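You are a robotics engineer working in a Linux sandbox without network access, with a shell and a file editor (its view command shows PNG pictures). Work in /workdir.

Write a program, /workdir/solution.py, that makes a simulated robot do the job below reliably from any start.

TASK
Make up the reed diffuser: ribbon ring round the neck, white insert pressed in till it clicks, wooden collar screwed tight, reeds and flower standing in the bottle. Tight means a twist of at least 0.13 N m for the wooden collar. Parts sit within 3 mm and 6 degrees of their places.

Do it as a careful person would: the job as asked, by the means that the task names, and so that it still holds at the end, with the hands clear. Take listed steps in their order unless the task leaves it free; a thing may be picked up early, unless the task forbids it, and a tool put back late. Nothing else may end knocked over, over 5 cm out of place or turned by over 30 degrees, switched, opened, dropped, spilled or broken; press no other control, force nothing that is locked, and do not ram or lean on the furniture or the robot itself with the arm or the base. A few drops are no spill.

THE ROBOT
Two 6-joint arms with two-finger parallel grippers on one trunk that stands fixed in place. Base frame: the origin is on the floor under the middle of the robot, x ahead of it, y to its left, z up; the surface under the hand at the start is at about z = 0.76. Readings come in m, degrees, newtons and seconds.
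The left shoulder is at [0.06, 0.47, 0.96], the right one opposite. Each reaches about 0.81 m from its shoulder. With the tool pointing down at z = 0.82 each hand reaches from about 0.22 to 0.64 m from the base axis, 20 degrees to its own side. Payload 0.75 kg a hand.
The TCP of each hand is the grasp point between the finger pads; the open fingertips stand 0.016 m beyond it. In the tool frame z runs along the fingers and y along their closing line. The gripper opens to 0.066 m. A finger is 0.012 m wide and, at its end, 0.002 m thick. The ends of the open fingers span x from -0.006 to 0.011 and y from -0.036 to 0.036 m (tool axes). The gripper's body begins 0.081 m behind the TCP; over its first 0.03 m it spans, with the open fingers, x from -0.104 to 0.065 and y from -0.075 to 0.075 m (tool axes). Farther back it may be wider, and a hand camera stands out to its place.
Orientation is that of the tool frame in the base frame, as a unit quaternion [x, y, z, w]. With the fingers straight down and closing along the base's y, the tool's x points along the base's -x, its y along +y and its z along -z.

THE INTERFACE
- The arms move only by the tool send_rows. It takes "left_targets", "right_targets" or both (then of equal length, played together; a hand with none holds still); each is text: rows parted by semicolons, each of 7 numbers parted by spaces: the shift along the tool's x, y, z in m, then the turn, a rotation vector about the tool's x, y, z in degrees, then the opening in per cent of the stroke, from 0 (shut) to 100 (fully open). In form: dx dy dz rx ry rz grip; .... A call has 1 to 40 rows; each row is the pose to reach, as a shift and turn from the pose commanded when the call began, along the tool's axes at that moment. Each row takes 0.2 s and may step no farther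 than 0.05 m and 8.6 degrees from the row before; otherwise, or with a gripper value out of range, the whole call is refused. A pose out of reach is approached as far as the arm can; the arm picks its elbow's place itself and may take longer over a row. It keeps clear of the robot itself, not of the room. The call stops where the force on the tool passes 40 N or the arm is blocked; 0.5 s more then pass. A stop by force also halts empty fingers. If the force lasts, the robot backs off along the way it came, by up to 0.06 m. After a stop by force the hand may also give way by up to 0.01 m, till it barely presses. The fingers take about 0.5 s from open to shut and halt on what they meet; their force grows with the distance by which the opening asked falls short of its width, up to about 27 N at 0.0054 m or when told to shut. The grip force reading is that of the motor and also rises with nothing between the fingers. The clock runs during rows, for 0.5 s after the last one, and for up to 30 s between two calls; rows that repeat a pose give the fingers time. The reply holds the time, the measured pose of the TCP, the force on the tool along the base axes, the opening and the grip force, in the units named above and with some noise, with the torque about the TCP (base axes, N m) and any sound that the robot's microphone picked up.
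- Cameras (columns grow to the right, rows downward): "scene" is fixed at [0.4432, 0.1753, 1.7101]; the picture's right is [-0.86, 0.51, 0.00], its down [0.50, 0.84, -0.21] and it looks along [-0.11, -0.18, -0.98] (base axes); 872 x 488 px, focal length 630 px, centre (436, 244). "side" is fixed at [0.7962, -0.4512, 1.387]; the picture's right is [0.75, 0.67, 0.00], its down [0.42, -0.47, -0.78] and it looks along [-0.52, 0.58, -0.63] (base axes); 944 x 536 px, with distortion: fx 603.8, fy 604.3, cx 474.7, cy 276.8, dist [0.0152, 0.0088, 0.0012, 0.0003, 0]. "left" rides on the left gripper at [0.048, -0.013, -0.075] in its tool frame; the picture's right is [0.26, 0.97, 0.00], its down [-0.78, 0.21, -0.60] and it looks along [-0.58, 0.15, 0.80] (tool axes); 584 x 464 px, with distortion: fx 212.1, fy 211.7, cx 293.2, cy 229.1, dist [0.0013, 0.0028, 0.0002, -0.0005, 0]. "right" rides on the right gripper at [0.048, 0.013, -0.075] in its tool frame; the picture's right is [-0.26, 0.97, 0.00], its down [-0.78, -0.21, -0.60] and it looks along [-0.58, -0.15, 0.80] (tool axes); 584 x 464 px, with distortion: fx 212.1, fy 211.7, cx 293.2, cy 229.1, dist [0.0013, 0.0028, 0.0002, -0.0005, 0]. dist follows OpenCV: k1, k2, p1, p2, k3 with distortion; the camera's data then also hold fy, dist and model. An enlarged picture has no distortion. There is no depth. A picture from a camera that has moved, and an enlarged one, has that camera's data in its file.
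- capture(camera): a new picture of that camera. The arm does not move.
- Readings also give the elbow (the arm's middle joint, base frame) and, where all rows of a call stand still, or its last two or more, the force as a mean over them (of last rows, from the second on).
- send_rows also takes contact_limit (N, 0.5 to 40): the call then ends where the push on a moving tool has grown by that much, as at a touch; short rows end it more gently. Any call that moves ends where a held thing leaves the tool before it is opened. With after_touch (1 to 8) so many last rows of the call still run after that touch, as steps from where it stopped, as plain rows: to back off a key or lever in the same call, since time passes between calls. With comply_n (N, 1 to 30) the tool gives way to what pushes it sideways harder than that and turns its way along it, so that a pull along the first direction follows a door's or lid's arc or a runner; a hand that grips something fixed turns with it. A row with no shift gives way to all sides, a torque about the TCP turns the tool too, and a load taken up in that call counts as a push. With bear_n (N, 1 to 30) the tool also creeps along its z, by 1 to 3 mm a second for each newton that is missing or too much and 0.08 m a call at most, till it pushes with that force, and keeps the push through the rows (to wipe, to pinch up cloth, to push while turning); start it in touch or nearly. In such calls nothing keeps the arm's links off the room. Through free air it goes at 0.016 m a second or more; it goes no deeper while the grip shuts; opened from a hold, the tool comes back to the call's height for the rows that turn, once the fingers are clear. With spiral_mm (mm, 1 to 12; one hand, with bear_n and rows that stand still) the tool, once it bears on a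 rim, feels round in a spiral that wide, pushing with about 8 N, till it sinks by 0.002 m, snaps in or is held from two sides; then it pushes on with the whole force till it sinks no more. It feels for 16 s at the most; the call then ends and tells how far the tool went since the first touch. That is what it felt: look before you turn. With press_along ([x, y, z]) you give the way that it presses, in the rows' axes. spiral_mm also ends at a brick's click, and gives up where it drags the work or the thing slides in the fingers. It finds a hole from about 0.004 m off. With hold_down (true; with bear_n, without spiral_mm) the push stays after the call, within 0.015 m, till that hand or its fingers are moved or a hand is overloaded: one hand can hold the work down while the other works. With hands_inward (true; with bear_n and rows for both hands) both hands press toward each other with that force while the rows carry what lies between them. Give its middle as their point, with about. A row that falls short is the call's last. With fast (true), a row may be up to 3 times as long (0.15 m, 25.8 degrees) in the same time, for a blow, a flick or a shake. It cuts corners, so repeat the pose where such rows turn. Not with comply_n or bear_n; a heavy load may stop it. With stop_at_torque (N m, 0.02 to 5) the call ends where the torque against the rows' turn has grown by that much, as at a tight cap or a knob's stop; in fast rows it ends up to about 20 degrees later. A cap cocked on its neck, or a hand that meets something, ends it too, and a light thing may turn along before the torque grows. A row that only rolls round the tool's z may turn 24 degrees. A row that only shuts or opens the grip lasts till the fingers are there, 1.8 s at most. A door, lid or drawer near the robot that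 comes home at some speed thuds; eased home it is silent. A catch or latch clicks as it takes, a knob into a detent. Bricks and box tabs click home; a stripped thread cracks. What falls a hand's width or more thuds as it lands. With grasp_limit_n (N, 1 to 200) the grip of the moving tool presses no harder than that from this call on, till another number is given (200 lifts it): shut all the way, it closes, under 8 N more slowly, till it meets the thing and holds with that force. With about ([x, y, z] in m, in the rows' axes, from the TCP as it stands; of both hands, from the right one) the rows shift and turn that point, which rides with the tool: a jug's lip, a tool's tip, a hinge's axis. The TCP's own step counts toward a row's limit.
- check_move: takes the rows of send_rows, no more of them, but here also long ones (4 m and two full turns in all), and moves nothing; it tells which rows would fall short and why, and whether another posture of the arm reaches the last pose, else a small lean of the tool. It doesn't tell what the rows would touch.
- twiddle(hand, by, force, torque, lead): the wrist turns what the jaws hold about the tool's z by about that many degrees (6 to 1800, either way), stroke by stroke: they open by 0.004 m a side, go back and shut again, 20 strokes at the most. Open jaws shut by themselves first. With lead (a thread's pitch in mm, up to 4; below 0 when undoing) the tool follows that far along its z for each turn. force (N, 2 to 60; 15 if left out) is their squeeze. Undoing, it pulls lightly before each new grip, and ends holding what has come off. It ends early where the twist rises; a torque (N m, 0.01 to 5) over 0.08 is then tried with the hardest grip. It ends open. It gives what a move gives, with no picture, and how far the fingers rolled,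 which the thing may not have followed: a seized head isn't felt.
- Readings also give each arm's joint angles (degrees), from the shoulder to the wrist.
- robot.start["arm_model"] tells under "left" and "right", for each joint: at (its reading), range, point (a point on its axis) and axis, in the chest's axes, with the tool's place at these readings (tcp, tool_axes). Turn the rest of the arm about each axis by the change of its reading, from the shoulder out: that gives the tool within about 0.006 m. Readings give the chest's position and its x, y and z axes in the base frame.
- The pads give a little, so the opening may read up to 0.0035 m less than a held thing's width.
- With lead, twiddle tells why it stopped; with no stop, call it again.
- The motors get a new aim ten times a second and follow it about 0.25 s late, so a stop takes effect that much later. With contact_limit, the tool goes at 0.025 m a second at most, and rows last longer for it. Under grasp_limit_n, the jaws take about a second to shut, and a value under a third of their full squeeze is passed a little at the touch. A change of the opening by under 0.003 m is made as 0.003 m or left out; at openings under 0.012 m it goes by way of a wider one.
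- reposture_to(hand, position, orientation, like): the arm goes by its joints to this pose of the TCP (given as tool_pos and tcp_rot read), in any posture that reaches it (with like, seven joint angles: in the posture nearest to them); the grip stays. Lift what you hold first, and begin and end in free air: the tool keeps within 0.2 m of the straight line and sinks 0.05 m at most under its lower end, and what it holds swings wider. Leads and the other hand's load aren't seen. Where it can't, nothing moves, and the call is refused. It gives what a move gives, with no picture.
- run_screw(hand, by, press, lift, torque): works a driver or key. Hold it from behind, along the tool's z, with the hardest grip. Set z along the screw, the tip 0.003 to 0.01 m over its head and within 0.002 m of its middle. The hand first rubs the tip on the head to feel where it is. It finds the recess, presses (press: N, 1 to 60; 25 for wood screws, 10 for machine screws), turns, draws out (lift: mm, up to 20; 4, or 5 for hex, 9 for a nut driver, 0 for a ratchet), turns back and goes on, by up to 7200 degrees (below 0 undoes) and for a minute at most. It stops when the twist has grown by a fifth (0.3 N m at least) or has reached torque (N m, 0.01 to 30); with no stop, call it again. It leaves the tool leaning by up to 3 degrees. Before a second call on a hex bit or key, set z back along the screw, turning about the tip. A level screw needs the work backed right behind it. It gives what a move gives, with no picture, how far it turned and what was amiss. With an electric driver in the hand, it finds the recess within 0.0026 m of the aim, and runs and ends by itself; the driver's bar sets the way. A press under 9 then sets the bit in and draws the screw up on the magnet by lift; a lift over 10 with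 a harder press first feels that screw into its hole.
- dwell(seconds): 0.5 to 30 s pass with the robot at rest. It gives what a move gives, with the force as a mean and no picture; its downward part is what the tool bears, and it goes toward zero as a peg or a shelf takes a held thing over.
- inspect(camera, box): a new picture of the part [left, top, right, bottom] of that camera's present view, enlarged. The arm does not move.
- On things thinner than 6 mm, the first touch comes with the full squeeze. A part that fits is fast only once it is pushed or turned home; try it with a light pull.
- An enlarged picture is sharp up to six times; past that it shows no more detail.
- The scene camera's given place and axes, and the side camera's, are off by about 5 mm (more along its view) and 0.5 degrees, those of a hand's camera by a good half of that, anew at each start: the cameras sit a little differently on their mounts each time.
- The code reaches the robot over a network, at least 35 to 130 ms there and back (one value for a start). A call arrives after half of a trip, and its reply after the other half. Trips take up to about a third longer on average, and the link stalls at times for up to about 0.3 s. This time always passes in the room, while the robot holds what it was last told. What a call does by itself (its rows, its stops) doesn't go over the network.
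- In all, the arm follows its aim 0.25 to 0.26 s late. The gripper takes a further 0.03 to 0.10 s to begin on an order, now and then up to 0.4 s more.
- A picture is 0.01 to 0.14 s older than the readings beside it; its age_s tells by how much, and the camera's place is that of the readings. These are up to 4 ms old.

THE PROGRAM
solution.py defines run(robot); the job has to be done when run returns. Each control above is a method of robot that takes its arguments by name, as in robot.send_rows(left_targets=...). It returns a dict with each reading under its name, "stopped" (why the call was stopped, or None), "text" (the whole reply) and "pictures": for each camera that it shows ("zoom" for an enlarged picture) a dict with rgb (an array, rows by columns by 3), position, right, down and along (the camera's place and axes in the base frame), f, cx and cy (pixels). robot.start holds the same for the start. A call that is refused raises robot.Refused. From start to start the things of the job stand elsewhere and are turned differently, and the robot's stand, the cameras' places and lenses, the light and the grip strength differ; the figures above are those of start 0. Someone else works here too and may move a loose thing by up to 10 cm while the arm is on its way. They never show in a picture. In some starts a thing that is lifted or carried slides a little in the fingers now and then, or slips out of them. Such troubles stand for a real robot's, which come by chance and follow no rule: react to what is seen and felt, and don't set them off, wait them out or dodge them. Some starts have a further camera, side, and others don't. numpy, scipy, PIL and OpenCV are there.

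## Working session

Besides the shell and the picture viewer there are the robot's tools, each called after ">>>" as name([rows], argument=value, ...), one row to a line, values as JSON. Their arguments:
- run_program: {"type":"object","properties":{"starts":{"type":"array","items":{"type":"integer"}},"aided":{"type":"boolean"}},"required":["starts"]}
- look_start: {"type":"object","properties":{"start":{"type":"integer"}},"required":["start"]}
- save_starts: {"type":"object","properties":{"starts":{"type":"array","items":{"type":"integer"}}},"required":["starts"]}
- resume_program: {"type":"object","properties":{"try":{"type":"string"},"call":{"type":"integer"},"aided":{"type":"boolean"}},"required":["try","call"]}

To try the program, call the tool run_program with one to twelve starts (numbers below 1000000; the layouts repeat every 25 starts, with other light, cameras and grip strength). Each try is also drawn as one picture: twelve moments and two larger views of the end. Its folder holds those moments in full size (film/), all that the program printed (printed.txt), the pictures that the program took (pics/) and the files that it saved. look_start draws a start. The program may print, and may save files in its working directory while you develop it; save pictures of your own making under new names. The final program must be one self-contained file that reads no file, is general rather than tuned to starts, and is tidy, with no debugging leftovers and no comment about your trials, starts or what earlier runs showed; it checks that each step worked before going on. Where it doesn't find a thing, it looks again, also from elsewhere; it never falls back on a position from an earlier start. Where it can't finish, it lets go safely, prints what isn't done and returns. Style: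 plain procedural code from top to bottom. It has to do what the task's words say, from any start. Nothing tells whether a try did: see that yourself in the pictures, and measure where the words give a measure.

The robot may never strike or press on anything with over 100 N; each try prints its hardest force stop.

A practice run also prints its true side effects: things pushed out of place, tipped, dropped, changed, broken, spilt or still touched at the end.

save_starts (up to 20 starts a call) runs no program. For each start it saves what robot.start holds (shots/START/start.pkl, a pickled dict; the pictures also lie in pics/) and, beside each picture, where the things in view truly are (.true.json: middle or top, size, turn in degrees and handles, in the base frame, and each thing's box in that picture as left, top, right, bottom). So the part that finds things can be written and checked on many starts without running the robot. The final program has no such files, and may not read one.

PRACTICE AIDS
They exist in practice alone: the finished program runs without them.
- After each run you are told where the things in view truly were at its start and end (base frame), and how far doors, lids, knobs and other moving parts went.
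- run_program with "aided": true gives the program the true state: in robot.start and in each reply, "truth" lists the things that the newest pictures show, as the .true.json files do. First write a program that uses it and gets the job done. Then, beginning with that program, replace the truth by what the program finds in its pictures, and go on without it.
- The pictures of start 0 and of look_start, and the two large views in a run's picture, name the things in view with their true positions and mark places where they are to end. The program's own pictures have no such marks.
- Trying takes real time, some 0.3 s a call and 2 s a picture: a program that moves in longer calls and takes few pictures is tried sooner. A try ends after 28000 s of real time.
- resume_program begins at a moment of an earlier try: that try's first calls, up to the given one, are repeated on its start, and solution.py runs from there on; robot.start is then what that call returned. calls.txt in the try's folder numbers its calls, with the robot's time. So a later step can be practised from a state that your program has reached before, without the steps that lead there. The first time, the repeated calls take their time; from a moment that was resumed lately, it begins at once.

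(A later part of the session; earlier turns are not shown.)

```bash
cd /workdir && cat src/p1_base.py src/p2_vision.py
```

```text
"""Make up the reed diffuser: ribbon ring, insert, collar, reeds and flower.

The scene camera maps the table, the hand cameras calibrate the arms and measure every
grasp and every fit, and each step is checked in pictures before the next one begins.
Lengths are in metres, angles in degrees, all in the base frame unless a name says otherwise.
"""
from types import SimpleNamespace as Record

import cv2
import numpy as np
from scipy.ndimage import gaussian_filter1d
from scipy.optimize import least_squares
from scipy.spatial.transform import Rotation

X, Y, Z = np.eye(3)
TABLE = 0.76

# Round parts as stacks of cylinders (radius, bottom, top), and the radii of their holes.
SHOULDER, MOUTH = 0.090, 0.118
STACK = {
    "ring": [(0.020, 0.0, 0.009)],
    "insert": [(0.0103, 0.0, 0.011), (0.013, 0.011, 0.013)],
    "collar": [(0.0195, 0.0, 0.024)],
    "bottle": [(0.024, 0.0, SHOULDER), (0.013, SHOULDER, MOUTH)],
}
HOLE = {"ring": 0.0144, "insert": 0.007, "collar": 0.009}
BLOCK = np.array([0.110, 0.090, 0.034])
REED_HOLES = [np.array([x, y, 0.0]) for x in (-0.038, 0.038) for y in (-0.026, 0.026)]
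REED, STEM, HEAD, STICK_RADIUS = 0.190, 0.200, 0.036, 0.002


# ---------------------------------------------------------------- geometry

def norm(v):
    return np.linalg.norm(v, axis=-1)


def unit(v):
    return v / np.maximum(norm(v), 1e-12)[..., None]


def angle_between(a, b):
    return np.degrees(np.arccos(np.clip(np.sum(unit(a) * unit(b), axis=-1), -1, 1)))


def turn(axis, degrees):
    """Rotation matrices about the x, y or z axis (0, 1, 2), one for each angle."""
    a = np.radians(degrees)
    i, j = (axis + 1) % 3, (axis + 2) % 3
    m = np.zeros(np.shape(a) + (3, 3))
    m[..., axis, axis] = 1
    m[..., i, i] = m[..., j, j] = np.cos(a)
    m[..., j, i] = np.sin(a)
    m[..., i, j] = -m[..., j, i]
    return m


def spin(vector):
    """Rotation matrix of a rotation vector in radians."""
    return Rotation.from_rotvec(vector).as_matrix()


def swing(a, b):
    """The smallest rotation that takes direction a to direction b."""
    return spin(unit(np.cross(a, b)) * np.radians(angle_between(a, b)))


def heading(v):
    return np.degrees(np.arctan2(v[..., 1], v[..., 0]))


def circle(radius, z, count=72):
    a = np.linspace(0, 2 * np.pi, count, endpoint=False)
    return np.stack([radius * np.cos(a), radius * np.sin(a), np.full(count, z)], axis=1)


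def line(a, b, count):
    return a + np.linspace(0, 1, count)[:, None] * (b - a)


# ---------------------------------------------------------------- pictures

# Colour channels, on pictures scaled so that the cloth is (1, 1, 1).
LIGHT, PINK, YELLOW = np.array([1, 1, 1]) / 3, np.array([1, -2, 1]), np.array([0.5, 0.5, -1])


def make_view(picture, eye, axes, white=None):
    """A distortion-free picture, balanced on the cloth, with the camera's place and axes."""
    rgb = picture["rgb"].astype(np.float32)
    focal = np.array([picture["f"], picture.get("fy", picture["f"])])
    centre = np.array([picture["cx"], picture["cy"]]) - 0.5
    if "dist" in picture:
        matrix = np.array([[focal[0], 0, centre[0]], [0, focal[1], centre[1]], [0, 0, 1]])
        rgb = cv2.undistort(rgb, matrix, np.asarray(picture["dist"], float))
    if white is None:
        pixels = rgb[::3, ::3].reshape(-1, 3)
        blue = pixels[:, 2]
        white = np.median(pixels[blue >= 0.7 * np.percentile(blue, 95)], axis=0)
    return Record(image=rgb / white.astype(np.float32), white=white, eye=eye, axes=axes,
                  focal=focal, centre=centre, size=np.array(rgb.shape[1::-1]))


def project(view, points):
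    local = (points - view.eye) @ view.axes
    return local[..., :2] / np.maximum(local[..., 2:], 1e-4) * view.focal + view.centre


def ray(view, pixels):
    flat = (pixels - view.centre) / view.focal
    return unit(np.concatenate([flat, np.ones_like(flat[..., :1])], axis=-1) @ view.axes.T)


def in_view(view, pixels, border=2):
    return np.all((pixels >= border) & (pixels <= view.size - 1 - border), axis=-1)


def sample(image, pixels, outside=0.0):
    """Picture values at an array of pixels of any shape."""
    shape = pixels.shape[:-1]
    grid = np.clip(pixels, -1e4, 1e4).astype(np.float32).reshape(shape[0], -1, 2)
    values = cv2.remap(image, grid, None, cv2.INTER_LINEAR, borderValue=(outside,) * 3)
    return values.reshape(shape + image.shape[2:])


def ramp(value, low, high):
    return np.clip((value - low) / (high - low), 0, 1).astype(np.float32)


def colour_masks(image):
    """How much each pixel looks like each material, from 0 to 1."""
    log = np.log(np.maximum(image, 0) + 0.03)
    red, yellow = log[..., 0] - log[..., 1], log[..., 1] - log[..., 2]
    light = image.mean(axis=-1)
    lit = ramp(light, 0.10, 0.16)
    return Record(
        light=light,
        ribbon=ramp(red - yellow, 1.0, 1.5) * lit,
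        liquid=ramp(red - yellow, 0.25, 0.4) * ramp(red - yellow, 1.5, 1.1) * ramp(yellow, 0.12, 0.04) * lit,
        pine=ramp(yellow, 0.10, 0.2) * ramp(light, 0.42, 0.55) * ramp(red - yellow, 0.1, 0.0),
        walnut=ramp(red + yellow, 0.15, 0.3) * ramp(yellow, -0.02, 0.06) * ramp(light, 0.62, 0.5),
        cloth=ramp(np.hypot(red, yellow), 0.2, 0.12) * ramp(light, 0.4, 0.55),
        white=ramp(np.hypot(red, yellow), 0.16, 0.1) * ramp(light, 0.6, 0.9),
        dark=ramp(light, 0.65, 0.4))


# ---------------------------------------------------------------- finding things roughly

GRID = 0.0015


def table_grid(low=(0.12, -0.48), high=(0.72, 0.48)):
    x, y = np.meshgrid(np.arange(low[0], high[0], GRID), np.arange(low[1], high[1], GRID), indexing="ij")
    return np.stack([x, y, np.zeros_like(x)], axis=-1)


def level_masks(view, grid, z):
    """The colour masks of a view, laid out on the level plane at height z."""
    return colour_masks(sample(view.image, project(view, grid + z * Z), outside=0.0))


def kernel_points(reach):
    steps = np.arange(-round(reach / GRID), round(reach / GRID) + 1) * GRID
    return np.stack(np.meshgrid(steps, steps, indexing="ij"), axis=-1)


def mean_under(mask, kernel):
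    kernel = kernel.astype(np.float32)
    return cv2.filter2D(mask, -1, kernel / kernel.sum(), borderType=cv2.BORDER_CONSTANT)


def band(mask, inner, outer):
    """Mean of a mask over the annulus round each place."""
    radius = norm(kernel_points(outer))
    return mean_under(mask, (radius >= inner) & (radius <= outer))


def peaks(score, least, count):
    """Indices of the best separate maxima of a score map."""
    score, found = score.copy(), []
    while len(found) < count and score.max() > least:
        i, j = np.unravel_index(np.argmax(score), score.shape)
        found.append((i, j))
        score[max(i - 12, 0):i + 13, max(j - 12, 0):j + 13] = -1
    return found


def spot(view, name, grid, base=TABLE):
    """Likely poses of a thing that stands on the plane at height base, best first."""
    yaw = np.zeros(grid.shape[:2])
    if name == "ring":
        m = level_masks(view, grid, base + 0.005).ribbon
        score = band(m, 0.015, 0.0195) - band(m, 0, 0.008) - band(m, 0.028, 0.034)
    elif name == "insert":
        m = level_masks(view, grid, base + 0.013)
        rim = band(m.white, 0.008, 0.012)
        hole = band(m.light, 0, 0.005) / np.maximum(band(m.light, 0.008, 0.012), 0.1)
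        score = rim ** 2 * ramp(hole, 0.9, 0.45) * (1 - band(m.dark, 0.017, 0.024))
    elif name == "collar":
        m = level_masks(view, grid, base + 0.024)
        score = band(m.pine, 0.011, 0.018) * band(m.dark, 0, 0.007) - band(m.pine, 0.032, 0.038)
    elif name == "bottle":
        masks = [level_masks(view, grid, base + z).liquid for z in (0.02, 0.04, 0.06)]
        score = np.mean([band(m, 0, 0.018) - band(m, 0.034, 0.044) for m in masks], axis=0)
    else:
        m = level_masks(view, grid, base + 0.8 * BLOCK[2])
        yaws, scores = np.arange(0, 180, 7.5), []
        for a in yaws:
            beyond = np.max(np.abs(kernel_points(0.095) @ turn(2, a)[:2, :2]) - BLOCK[:2] / 2, axis=-1)
            scores.append(mean_under(m.walnut, beyond < 0) * mean_under(m.cloth, (beyond > 0.004) & (beyond < 0.016)))
        score, yaw = np.max(scores, axis=0), yaws[np.argmax(scores, axis=0)]
    return [Record(name=name, place=grid[k] + base * Z, axes=turn(2, yaw[k]), score=float(score[k]))
            for k in peaks(score, 0.2, 3)]


# ---------------------------------------------------------------- fitting outlines

def crosses(eye, points, cylinders, reach):
    """Whether the sight lines to the points, up to reach times as far, pass through a cylinder."""
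    d = points - eye
    a, b = np.maximum(np.sum(d[:, :2] ** 2, axis=1), 1e-12), d[:, :2] @ eye[:2]
    dz = np.where(np.abs(d[:, 2]) < 1e-9, 1e-9, d[:, 2])
    hit = np.zeros(len(points), bool)
    for radius, bottom, top in cylinders:
        root = b * b - a * (eye[:2] @ eye[:2] - (radius - 3e-5) ** 2)
        half = np.sqrt(np.maximum(root, 0))
        t0, t1 = (bottom + 3e-5 - eye[2]) / dz, (top - 3e-5 - eye[2]) / dz
        enter = np.maximum((-b - half) / a, np.minimum(t0, t1))
        leave = np.minimum(np.minimum((half - b) / a, np.maximum(t0, t1)), reach)
        hit |= (root > 0) & (enter < leave) & (leave > 0)
    return hit


def contour(points, tangents, inward, channel, least, full):
    """Edge points that are higher in a colour channel on their inward side, by least to full."""
    rows = np.ones((len(points), 1))
    return np.hstack([points, rows * tangents, rows * inward, rows * channel, rows * least, rows * full])


def round_edge(points, sign, *colour):
    out = unit(points * [1, 1, 0])
    return contour(points, np.cross(Z, out), -sign * out, *colour)


def silhouette(eye, cylinders, *colour):
    """The outline of a stack of cylinders against what lies behind it."""
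    parts = []
    for radius, bottom, top in cylinders:
        for z in (bottom, top):
            rim = circle(radius, z, 96)
            rim = rim[~crosses(eye, rim, cylinders, np.inf)]
            parts.append(round_edge(rim, 1, *colour))
        if norm(eye[:2]) > radius * 1.02:
            spread = np.degrees(np.arccos(radius / norm(eye[:2])))
            for side in (-1, 1):
                out = turn(2, heading(eye) + side * spread)[:, 0]
                count = max(int((top - bottom) / 0.002), 3)
                edge = line(radius * out + bottom * Z, radius * out + top * Z, count)[1:-1]
                parts.append(contour(edge[~crosses(eye, edge, cylinders, np.inf)], Z, -out, *colour))
    return np.vstack(parts)


def near_side(eye, rim, least=0.0):
    return rim[unit(rim[:, :2]) @ unit(eye[:2]) > least]


def through(eye, rim, z, radius):
    """The points of a rim whose sight lines pass inside the circle of that radius at height z."""
    t = (z - eye[2]) / (rim[:, 2:] - eye[2])
    return rim[norm((eye + t * (rim - eye))[:, :2]) < radius]


def outline(name, eye):
    """The edges of a thing that show from an eye, both in the thing's own frame."""
    if name == "block":
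        return block_outline(eye)
    stack, top = STACK[name], STACK[name][-1][2]
    if name == "bottle":
        return silhouette(eye, stack, PINK, 0.025, 0.10)
    hole = HOLE[name]
    if name == "ring":
        upper, lower = circle(hole, top - 0.001), circle(hole, 0.001)
        inner = np.vstack([through(eye, upper, 0.001, hole), through(eye, lower, top - 0.001, hole)])
        return np.vstack([silhouette(eye, stack, PINK, 0.12, 0.4), round_edge(inner, -1, PINK, 0.12, 0.4)])
    if name == "collar":
        mouth = circle(hole, top - 0.0015)
        mouth = through(eye, mouth, top, hole + 0.0015)
        return np.vstack([silhouette(eye, stack, YELLOW, 0.04, 0.2), round_edge(mouth, -1, LIGHT, 0.1, 0.6)])
    mouth = near_side(eye, through(eye, circle(hole, top - 0.001), top, hole + 0.001), -0.2)
    return np.vstack([round_edge(circle(0.0128, top, 96), 1, LIGHT, 0.03, 0.6), round_edge(mouth, -1, LIGHT, 0.1, 0.8)])


def block_outline(eye):
    half, middle, parts = BLOCK / 2, BLOCK[2] / 2 * Z, []
    for k in range(3):
        i, j = (k + 1) % 3, (k + 2) % 3
        for si in (-1, 1):
            for sj in (-1, 1):
                offset = si * half[i] * np.eye(3)[i] + sj * half[j] * np.eye(3)[j]
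                facing = (eye - middle - offset)[[i, j]] * [si, sj] > 0
                if facing[0] != facing[1]:
                    along = 0.92 * half[k] * np.eye(3)[k]
                    edge = line(middle + offset - along, middle + offset + along, int(BLOCK[k] / 0.003))
                    parts.append(contour(edge, np.eye(3)[k], -unit(offset), -LIGHT, 0.12, 1.0))
    return np.vstack(parts)


def find_edges(view, points, tangents, inward, colours, reach, coarse):
    """Look across each contour point for its edge: normals, offsets in pixels, and which were found."""
    pixels = project(view, points)
    along = unit(project(view, points + 1e-4 * tangents) - pixels)
    normal = along[:, ::-1] * [1, -1]
    normal *= np.sign(np.sum(normal * (project(view, points + 1e-4 * inward) - pixels), axis=1))[:, None]
    steps = np.arange(-reach - 4, reach + 4.01, 0.5)
    strip = pixels[:, None, None] + steps[:, None, None] * normal[:, None, None] \
        + np.array([-1.0, 0, 1])[:, None] * along[:, None, None]
    rgb = sample(view.image, strip).mean(axis=2)
    value = np.einsum("nsc,nc->ns", rgb, colours[:, :3])
    if coarse:
        value = np.minimum(value, value.min(axis=1, keepdims=True) + 1.5 * colours[:, 4:])
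    slope = gaussian_filter1d(value, 1.8, axis=1, order=1) * 6
    crest = (slope >= np.roll(slope, 1, axis=1)) & (slope >= np.roll(slope, -1, axis=1)) & (np.abs(steps) <= reach)
    merit = crest * np.minimum(slope, colours[:, 4:]) * np.exp(-0.5 * (steps / reach) ** 2)
    best, rows = np.clip(np.argmax(merit, axis=1), 7, len(steps) - 8), np.arange(len(points))
    a, b, c = slope[rows, best - 1], slope[rows, best], slope[rows, best + 1]
    offset = steps[best] + 0.25 * np.clip((c - a) / np.maximum(2 * b - a - c, 1e-9), -1, 1)
    light = rgb.mean(axis=2)
    black = (light < 0.33) & (np.ptp(rgb, axis=2) < 0.08)
    shaded = colours[:, :3].sum(axis=1) > 0.5
    hidden = (black[rows, best - 7] & ~shaded) | black[rows, best + 7] & (colours[:, 0] > 0)
    usable = in_view(view, pixels, 5) & ~hidden
    return normal, offset, usable & crest[rows, best] & (b > colours[:, 3] * 0.6), usable


def fit(view, thing, reach=0.004, slack=(0.02, 0.02, 0.02), lean=5.0, edges_of=None, hidden=None):
    """Refine a thing's pose until its outline lies on the picture's edges.

    The pose may move by about slack and lean. The result tells which share of the visible
    outline was matched, and how sharply the picture fixes the pose.
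    """
    place, axes = thing.place.copy(), thing.axes.copy()
    prior = np.diag(1 / np.r_[slack, np.radians([lean, lean, 10.0 if thing.name == "block" else 0.01])] ** 2)
    result = Record(**{**vars(thing), "match": 0.0, "count": 0})
    for share in (1, 1, 0.6, 0.35, 0.2, 0, 0):
        edges = (edges_of or outline)(thing.name, (view.eye - place) @ axes)
        points = place + edges[:, :3] @ axes.T
        if hidden is not None:
            keep = ~hidden(points)
            edges, points = edges[keep], points[keep]
        if len(points) < 12:
            return result
        scale = view.focal[0] / np.median(norm(points - view.eye))
        width = max(round(share * reach * scale), 2)
        normal, offset, found, usable = find_edges(
            view, points, edges[:, 3:6] @ axes.T, edges[:, 6:9] @ axes.T, edges[:, 9:], width, share > 0.3)
        if found.sum() < 12:
            return result
        pixels = project(view, points)
        moves = [np.broadcast_to(e, points.shape) for e in np.eye(3)] + [np.cross(e, points - place) for e in axes.T]
        jacobian = np.stack([np.sum((project(view, points + 1e-5 * m) - pixels) * normal, axis=1) for m in moves], 1) / 1e-5
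        gone = np.r_[place - thing.place, Rotation.from_matrix(thing.axes.T @ axes).as_rotvec()]
        step = np.zeros(6)
        for spread in np.array([1, 0.6, 0.4, 0.25, 0.25]) * max(width, 2.5):
            weight = found / (1 + ((offset - jacobian @ step) / spread) ** 2) ** 2 / max(1.5, width / 2) ** 2
            sharp = jacobian.T @ (weight[:, None] * jacobian)
            step = np.linalg.solve(sharp + prior, jacobian.T @ (weight * offset) - prior @ gone)
        place, axes = place + step[:3], axes @ spin(step[3:])
    good = found & (np.abs(offset - jacobian @ step) < max(1.0, 0.00025 * scale))
    vars(result).update(place=place, axes=axes, match=good.sum() / max(usable.sum(), 0.5 * len(points)),
                        count=int(good.sum()), sharp=sharp)
    result.debug = (pixels, pixels + offset[:, None] * normal, good, usable, edges)  #DBG
    return result
```

```bash
cd /workdir && cat src/p3_arm.py src/p4_plan.py
```

```text
# ---------------------------------------------------------------- the arms

UPPER_ARM, FOREARM, HAND = np.array([0.0595, 0, 0.3]), 0.3, 0.1997
STROKE, FINGERTIP = 0.066, 0.016
# The joint ranges in use keep the elbow and the wrist away from their straight positions.
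LOWEST, HIGHEST = np.array([-170, -80, 22, -170, 20, -170]), np.array([170, 68, 150, 170, 118, 170])
RAISE = np.array([0, -1.0, 0, 0, 0, 0])
# An arm's errors, by their usual size: joint offsets, lean and shift of its foot, shift and turn of its camera.
ARM_ERRORS = np.array([2.0, 1.2, 1.2, 3.0, 2.0, 2.5] + [0.008] * 2 + [0.003] * 3 + [0.0025] * 3 + [0.005] * 3)
NO_ERRORS = 0 * ARM_ERRORS


def make_arm(start, side):
    sign = 1 if side == "right" else -1
    arm = Record(side=side, mirror=np.array([sign, 1, 1, sign, 1, sign]), errors=NO_ERRORS.copy(),
                 shoulder=np.array([0.06, -0.47 * sign, 0.96]), grip=100.0, load=None, adrift=True)
    take_readings(arm, start)
    eye, axes = camera_frame(start["pictures"][side])
    arm.mount = (eye - arm.read_place) @ arm.read_axes, arm.read_axes.T @ axes
    arm.aim = arm.joints
    return arm


def camera_frame(picture):
    axes = np.stack([picture["right"], picture["down"], picture["along"]], axis=1)
    return np.asarray(picture["position"]), Rotation.from_matrix(axes).as_matrix()


def take_readings(arm, reply):
    arm.joints = np.delete(reply[arm.side + "_joint angles"], 2)
    arm.read_place = np.array(reply[arm.side + "_tool_pos"])
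    arm.read_axes = Rotation.from_quat(reply[arm.side + "_tcp_rot"]).as_matrix()
    arm.opening = reply[arm.side + "_opening"]
    arm.force = np.array(reply[arm.side + "_wrist_force"])


def links(arm, joints, errors=None):
    """Elbow, wrist, TCP and tool axes for joint readings, with the arm's known errors."""
    errors = arm.errors if errors is None else errors
    q = np.moveaxis((joints + errors[:6]) * arm.mirror, -1, 0)
    foot = spin([errors[6], errors[7], 0]) @ turn(2, q[0])
    fore = foot @ turn(1, q[1] + q[2])
    axes = fore @ turn(2, q[3]) @ turn(1, q[4]) @ turn(2, q[5])
    elbow = arm.shoulder + errors[8:11] + foot @ turn(1, q[1]) @ UPPER_ARM
    wrist = elbow + FOREARM * fore[..., 2]
    return elbow, wrist, wrist + HAND * axes[..., 2], axes


def joints_for(arm, place, axes):
    """Joint readings that put the tool truly at these poses; nan where they are out of reach."""
    lean = spin([arm.errors[6], arm.errors[7], 0])
    wrist = (place - HAND * axes[..., 2] - arm.shoulder - arm.errors[8:11]) @ lean
    upper, crook = norm(UPPER_ARM), np.degrees(np.arctan2(UPPER_ARM[0], UPPER_ARM[2]))
    cosine = (norm(wrist) ** 2 - upper ** 2 - FOREARM ** 2) / (2 * upper * FOREARM)
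    bend = np.arccos(np.where(np.abs(cosine) < 1, cosine, np.nan))
    rise = np.arctan2(norm(wrist[..., :2]), wrist[..., 2]) - np.arctan2(FOREARM * np.sin(bend), upper + FOREARM * cosine)
    q0, q1, q2 = heading(wrist), np.degrees(rise) - crook, np.degrees(bend) + crook
    m = np.swapaxes(lean @ turn(2, q0) @ turn(1, q1 + q2), -1, -2) @ axes
    hand = np.degrees([np.arctan2(m[..., 1, 2], m[..., 0, 2]), np.arccos(np.clip(m[..., 2, 2], -1, 1)),
                       np.arctan2(m[..., 2, 1], -m[..., 2, 0])])
    return np.stack([q0, q1, q2, *hand], axis=-1) * arm.mirror - arm.errors[:6]


def range_left(joints):
    """Degrees to the nearest end of a joint's range; below 0 where a posture can't be taken."""
    return np.nan_to_num(np.minimum(joints - LOWEST, HIGHEST - joints).min(axis=-1), nan=-99)


def tool_axes(bearing, lean, roll=0.0):
    """Tool axes with the fingers down, then leaning toward a bearing; at roll 0 the camera trails."""
    return turn(2, bearing) @ turn(1, 180 - np.asarray(lean, float)) @ turn(2, roll)


def true_frame(arm, joints, place, axes, errors):
    """Where a frame that rides on the tool truly is, when it reads as place and axes."""
    read_place, read_axes = links(arm, joints, NO_ERRORS)[2:]
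    true_place, true_axes = links(arm, joints, errors)[2:]
    change = true_axes @ np.swapaxes(read_axes, -1, -2)
    return true_place + (change @ (place - read_place)[..., None])[..., 0], change @ axes


def tool_pose(arm):
    return true_frame(arm, arm.joints, arm.read_place, arm.read_axes, arm.errors)


def camera_on_tool(arm, place, axes, errors):
    return place + axes @ (arm.mount[0] + errors[11:14]), axes @ spin(errors[14:17]) @ arm.mount[1]


def exact_joints(arm):
    """The joint readings, refined by the finer reading of the tool's pose."""
    joints = joints_for(arm, *tool_pose(arm))
    return joints if np.all(np.abs(joints - arm.joints) < 1) else arm.joints


def carried(arm, pose=None):
    """The thing in a hand, in the base frame."""
    place, axes = pose or tool_pose(arm)
    return Record(name=arm.load.name, place=place + axes @ arm.load.place, axes=axes @ arm.load.axes)


def hold(arm, thing):
    place, axes = tool_pose(arm)
    arm.load = Record(name=thing.name, place=(thing.place - place) @ axes, axes=axes.T @ thing.axes)


# ---------------------------------------------------------------- moving

def note_reply(cell, arm, reply, moved_aim=False):
    """Take a reply's readings. Stops and self-guided calls leave the commanded pose unknown."""
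    for each in cell.arms:
        take_readings(each, reply)
    if reply["stopped"] or moved_aim:
        arm.aim, arm.adrift = arm.joints, True
    dbg_reply(cell, arm, reply)  #DBG
    return reply


def send(cell, arm, path, **options):
    """Play a list of joint postures, one for each row."""
    for first in range(0, len(path), 40):
        part = np.array(path[first:first + 40], float)
        origin, frame = links(arm, arm.aim, NO_ERRORS)[2:]
        places, axes = links(arm, part, NO_ERRORS)[2:]
        rows = np.c_[(places - origin) @ frame, Rotation.from_matrix(frame.T @ axes).as_rotvec(degrees=True),
                     np.full(len(part), arm.grip)]
        text = ";".join(" ".join(f"{value:.6f}" for value in row) for row in rows)
        reply = cell.robot.send_rows(**{arm.side + "_targets": text}, **options)
        arm.aim = part[-1]
        if note_reply(cell, arm, reply, "bear_n" in options)["stopped"]:
            break
    return reply


def paced(arm, corners, pace=1.0):
    """Rows along a joint path that ease in and out at each corner."""
    rows = []
    for a, b in zip(corners, corners[1:]):
        fine = line(a, b, 60)
        places, axes = links(arm, fine, NO_ERRORS)[2:]
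        turns = np.degrees(Rotation.from_matrix(np.swapaxes(axes[:-1], 1, 2) @ axes[1:]).magnitude())
        effort = np.max([norm(np.diff(places, axis=0)) / 0.042, turns / 8, np.abs(np.diff(fine, axis=0)).max(1) / 10], 0)
        effort = np.r_[0, np.cumsum(effort + 1e-9)] / pace
        speeds = np.array([0.4])
        while speeds.sum() < effort[-1]:
            count = np.arange(1, len(speeds) + 2)
            speeds = np.minimum(1, 0.4 * np.minimum(count, count[::-1]))
        shares = np.interp(np.cumsum(speeds) / speeds.sum() * effort[-1], effort, np.linspace(0, 1, 60))
        rows += [a + share * (b - a) for share in shares]
    return rows


def follow(cell, arm, path, **options):
    reply = send(cell, arm, path, **options)
    if reply["stopped"]:
        raise RuntimeError(f"the {arm.side} hand was {reply['stopped']}")


def shift_joints(cell, arm, change, pace=0.6):
    follow(cell, arm, paced(arm, [arm.aim, arm.aim + change], pace))


def straight(arm, shift, step):
    """The rows that shift the commanded pose along a straight line, as far as it is in reach."""
    place, axes = links(arm, arm.aim)[2:]
    path = joints_for(arm, line(place, place + shift, int(norm(shift) / step) + 2)[1:], axes)
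    return path[np.cumprod(range_left(path) > -4, dtype=bool)]


def slide(cell, arm, shift, step=0.012):
    path = straight(arm, shift, step)
    if len(path):
        follow(cell, arm, path)


def anchor(cell, arm):
    """Give the arm an absolute command in free air, so that its commanded pose is known again."""
    place, axes = links(arm, arm.aim, NO_ERRORS)[2:]
    try:
        reply = cell.robot.reposture_to(hand=arm.side, position=place.tolist(), like=np.insert(arm.aim, 2, 0).tolist(),
                                        orientation=Rotation.from_matrix(axes).as_quat().tolist())
    except cell.robot.Refused:
        return
    arm.adrift = False
    note_reply(cell, arm, reply)


def set_grip(cell, arm, width, force=200):
    arm.grip = float(np.clip(100 * width / STROKE, 0, 100))
    send(cell, arm, [arm.aim], grasp_limit_n=force)


def landing(arm, joints, point, height):
    """The posture in which the shoulder alone has brought a point of the tool to a height."""
    for _ in range(4):
        places, axes = links(arm, np.array([joints, joints + RAISE]))[2:]
        here, above = (places + axes @ point)[:, 2]
        joints = joints + RAISE * (height - here) / (above - here)
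    return joints


def point_at(arm, joints, point):
    place, axes = links(arm, joints)[2:]
    return place + axes @ point


def stroke(cell, arm, change, moving):
    """Correct some joints by backing them off and bringing them in from the same side as always.

    Friction makes small moves erratic, but a stroke of a few degrees always ends equally short.
    """
    back = np.array([2.0, 2.5, 3.5, 2.0, 2.0, 2.0]) * moving
    heights = links(arm, arm.aim + np.eye(6))[2][:, 2] - links(arm, arm.aim)[2][2]
    back *= np.where(heights > 0.0005, 1, -1)
    goal = arm.aim + change
    out = paced(arm, [arm.aim, goal + back], 2.0 if np.abs(change).max() < 1 and moving[1] == 0 else 1.0)
    follow(cell, arm, out + out[-1:] + ([goal + back / 2] if moving[:3].any() else []) + [goal])


def line_up(cell, arm, point, place, axes, tolerance, skew=1.5):
    """Set the joints so that lowering the shoulder alone brings the tool to axes and its point to place."""
    goal = joints_for(arm, place - axes @ point, axes)
    if range_left(goal) < -6:
        raise RuntimeError(f"the {arm.side} hand can't reach far enough")
    for attempt in range(14):
        joints = landing(arm, exact_joints(arm), point, place[2])
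        miss = place - point_at(arm, joints, point)
        twist = np.degrees(Rotation.from_matrix(axes @ links(arm, joints)[3].T).as_rotvec())
        askew = norm(twist * [1, 1, 0.3]) > skew * (1 + attempt / 10)
        dbg("   line_up", np.round(miss * 1000, 1), np.round(twist, 1))  #DBG
        if norm(miss) < tolerance * (1 + attempt / 20) and not askew:
            return attempt
        if askew or norm(miss) > 0.004:
            moving = np.array([1, 0, 1, 1, 1, 1])
            stroke(cell, arm, (goal - joints) * moving, moving)
        else:
            used = np.eye(6)[[1, 3, 4]]
            slopes = point_at(arm, joints + used, point) - point_at(arm, joints, point)
            change = np.linalg.solve(slopes @ slopes.T + 1e-7 * np.eye(3), slopes @ miss) @ used
            moving = np.array([0, 0, 0, 1, 1, 0]) * (np.abs(change) > 0.3 * np.abs(change[3:5]).max())
            stroke(cell, arm, change * moving, moving)
    raise RuntimeError(f"the {arm.side} hand doesn't settle")


def lower(cell, arm, point, height, slack=0.0015, most=0.012):
    """Lower a point of the tool to a height with the shoulder alone, which keeps it on a true arc.

    Gives up, and returns False, once the command lies by most beyond where the tool has got to.
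    """
    lag = point_at(arm, exact_joints(arm), point)[2] - point_at(arm, arm.aim, point)[2]
    for _ in range(25):
        joints = exact_joints(arm)
        here = point_at(arm, joints, point)[2]
        if here < height + slack:
            return True
        if here - point_at(arm, arm.aim, point)[2] > max(lag, 0.003) + most:
            break
        drop = max(here - height - 0.006, min(0.7 * (here - height), 0.004), 0.0015)
        shift_joints(cell, arm, landing(arm, joints, point, here - drop) - joints, 0.4)
    return False


# ---------------------------------------------------------------- keeping clear

# Everything is modelled as beads: rows of x, y, z and radius.
BENCH_FRONT, BENCH_TOP = 0.185, 0.84


def beads(points, radius):
    points = np.atleast_2d(points)
    return np.c_[points, np.broadcast_to(radius, len(points))]


def box_beads(low, high, radius):
    inset = 0.75 * radius
    spans = [np.linspace(a + inset, b - inset, int((b - a - 2 * inset) / (1.4 * radius)) + 2) for a, b in zip(low, high)]
    return beads(np.stack(np.meshgrid(*spans), axis=-1).reshape(-1, 3), radius)


def placed(shape, place, axes):
    return np.c_[place + shape[:, :3] @ axes.T, shape[:, 3]]


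GRIPPER_BODY = np.vstack([
    box_beads([-0.035, -0.075, -0.125], [0.035, 0.075, -0.081], 0.018),
    box_beads([-0.104, -0.024, -0.150], [-0.040, 0.024, -0.081], 0.018),
    beads([0.05, -0.011, -0.085], 0.022), beads([0.05, 0.011, -0.085], 0.022),
    beads(line(-0.145 * Z, -0.205 * Z, 3), 0.042)])
# A finger's sections along the tool's z: z, least and most x, thickness.
FINGER = [(0.0135, -0.006, 0.006, 0.004), (0.008, -0.007, 0.008, 0.006), (0.001, -0.009, 0.011, 0.009),
          (-0.009, -0.013, 0.015, 0.014), (-0.022, -0.018, 0.020, 0.020), (-0.040, -0.025, 0.027, 0.028),
          (-0.064, -0.028, 0.030, 0.032)]
SHAPES = {
    "ring": np.vstack([beads(circle(0.017, 0.0045, 14), 0.005), beads(line(np.array([-0.016, -0.025, 0.005]), np.array([0.016, -0.025, 0.005]), 5), 0.007)]),
    "insert": np.vstack([beads(circle(0.008, 0.008, 8), 0.006), beads(circle(0.006, 0.005, 6), 0.006)]),
    "collar": np.vstack([beads(circle(0.013, z, 10), 0.008) for z in (0.006, 0.018)]),
    "bottle": np.vstack([beads(line(0.018 * Z, 0.076 * Z, 6), 0.0255), beads(line(0.095 * Z, 0.110 * Z, 3), 0.015)]),
    "block": box_beads(-BLOCK / 2 * [1, 1, 0], BLOCK * [0.5, 0.5, 1], 0.015),
    "reed": beads(line(0 * Z, REED * Z, 22), 0.003),
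    "flower": np.vstack([beads(line(0 * Z, STEM * Z, 22), 0.003), beads((STEM + HEAD / 2) * Z, 0.022)]),
    "bag": beads(line(0.07 * Z, 0.27 * Z, 6), 0.075),
}


def finger_beads(opening):
    return np.array([(x, side * (opening + thick) / 2, z, thick / 2) for z, least, most, thick in FINGER for side in (-1, 1)
                     for x in np.linspace(least + thick / 2, most - thick / 2, 3)])


def hand_beads(opening, load=None):
    shape = [finger_beads(opening), GRIPPER_BODY]
    if load is not None:
        shape.append(placed(SHAPES[load.name], load.place, load.axes))
    return np.vstack(shape)


def arm_beads(arm, joints, hand):
    """Bead centres of the whole arm for a batch of postures, and their radii."""
    elbow, wrist, place, axes = links(arm, joints)
    shares = np.linspace(0, 1, 7)[:, None]
    centres = np.concatenate([place[:, None] + hand[:, :3] @ np.swapaxes(axes, 1, 2),
                              wrist[:, None] + shares * (elbow - wrist)[:, None],
                              elbow[:, None] + shares[1:4] * (arm.shoulder - elbow)[:, None]], axis=1)
    return centres, np.r_[hand[:, 3], np.full(10, 0.045)]


def arm_now(arm, joints=None):
    joints = arm.joints if joints is None else joints
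    centres, radii = arm_beads(arm, joints[None], hand_beads(arm.opening, arm.load))
    return np.c_[centres[0], radii]


def other_arm(cell, arm):
    return cell.arms[arm is cell.arms[0]]


def thing_beads(things):
    return np.vstack([placed(SHAPES[thing.name], thing.place, thing.axes) for thing in things] + [beads(-Z, 0)])


def obstacles(cell, arm, but=(), other=True):
    """The beads of all things that an arm has to keep clear of, with the other arm's if asked."""
    shapes = [thing_beads([thing for key, thing in cell.things.items() if key not in but])]
    return np.vstack(shapes + ([arm_now(other_arm(cell, arm))] if other else []))


def clearance(arm, joints, hand, avoid, spare=0.0):
    """The least gap between the arm and the room for each posture; the fingers may be spare nearer the table."""
    gaps = np.full(len(joints), -1.0)
    usable = np.flatnonzero(range_left(joints) > -8)
    for first in range(0, len(usable), 60):
        batch = usable[first:first + 60]
        centres, radii = arm_beads(arm, joints[batch], hand)
        flat, others = (centres.reshape(-1, 3) - arm.shoulder).astype(np.float32), (avoid[:, :3] - arm.shoulder).astype(np.float32)
        squares = np.sum(flat ** 2, axis=1)[:, None] + np.sum(others ** 2, axis=1) - 2 * flat @ others.T
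        things = (np.sqrt(np.abs(squares)) - avoid[:, 3].astype(np.float32)).min(axis=1).reshape(len(batch), -1)
        table = centres[..., 2] - TABLE + spare * np.r_[hand[:, 2] > -0.03, np.zeros(10)]
        bench = np.maximum(centres[..., 0] - BENCH_FRONT, centres[..., 2] - BENCH_TOP)
        gaps[batch] = (np.minimum(np.minimum(things, table), bench) - radii).min(axis=1)
    return gaps


def path_is_clear(arm, corners, hand, avoid, margin, end_gaps):
    """Whether a joint path keeps the margin, or nearly the gaps that its ends have."""
    path = np.vstack([line(a, b, int(np.abs(b - a).max() / 2) + 2) for a, b in zip(corners, corners[1:])])
    along = np.r_[0, np.cumsum(norm(np.diff(links(arm, path)[2], axis=0)))]
    needed = np.minimum(margin, np.minimum(end_gaps[0] + 0.15 * along, end_gaps[1] + 0.15 * (along[-1] - along))) - 0.003
    return all(np.all(clearance(arm, path[k::4], hand, avoid) >= needed[k::4]) for k in (2, 0, 1, 3))


def travel(cell, arm, goal, margin=0.03, pace=1.0, but=()):
    """Move to a posture along a clear path: straight in the joints if it can be, else by raised corners."""
    hand, avoid = hand_beads(arm.opening, arm.load), obstacles(cell, arm, but)
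    end_gaps = clearance(arm, np.array([arm.aim, goal]), hand, avoid)
    if arm.adrift and end_gaps[0] > 0.025:
        anchor(cell, arm)
    ends = np.array([arm.aim, goal])
    for attempt in range(150):
        corners = ends
        if attempt:
            size = min(6 + 1.5 * attempt, 60)
            change = size * (RAISE * cell.random.uniform(0, 1, (2, 1)) + cell.random.normal(0, min(0.03 * attempt, 0.4), (2, 6)))
            corners = np.insert(ends, 1, np.clip(ends + change, LOWEST, HIGHEST), axis=0)
        if path_is_clear(arm, corners, hand, avoid, margin * (1 - attempt / 400), end_gaps):
            for index in (2, 1)[:len(corners) - 2]:
                shorter = np.delete(corners, index, axis=0)
                if path_is_clear(arm, shorter, hand, avoid, margin, end_gaps):
                    corners = shorter
            dbg("   travel", arm.side, attempt, len(corners), np.round(goal), np.round(end_gaps, 3))  #DBG
            return follow(cell, arm, paced(arm, corners, pace))
    raise RuntimeError(f"the {arm.side} arm finds no clear path")


def rest_posture(arm):
    return joints_for(arm, np.array([0.33, 1.06 * arm.shoulder[1], 1.12]), tool_axes(0, 20))


def park(cell, arm):
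    if np.abs(arm.aim - rest_posture(arm)).max() > 8:
        travel(cell, arm, rest_posture(arm))
```

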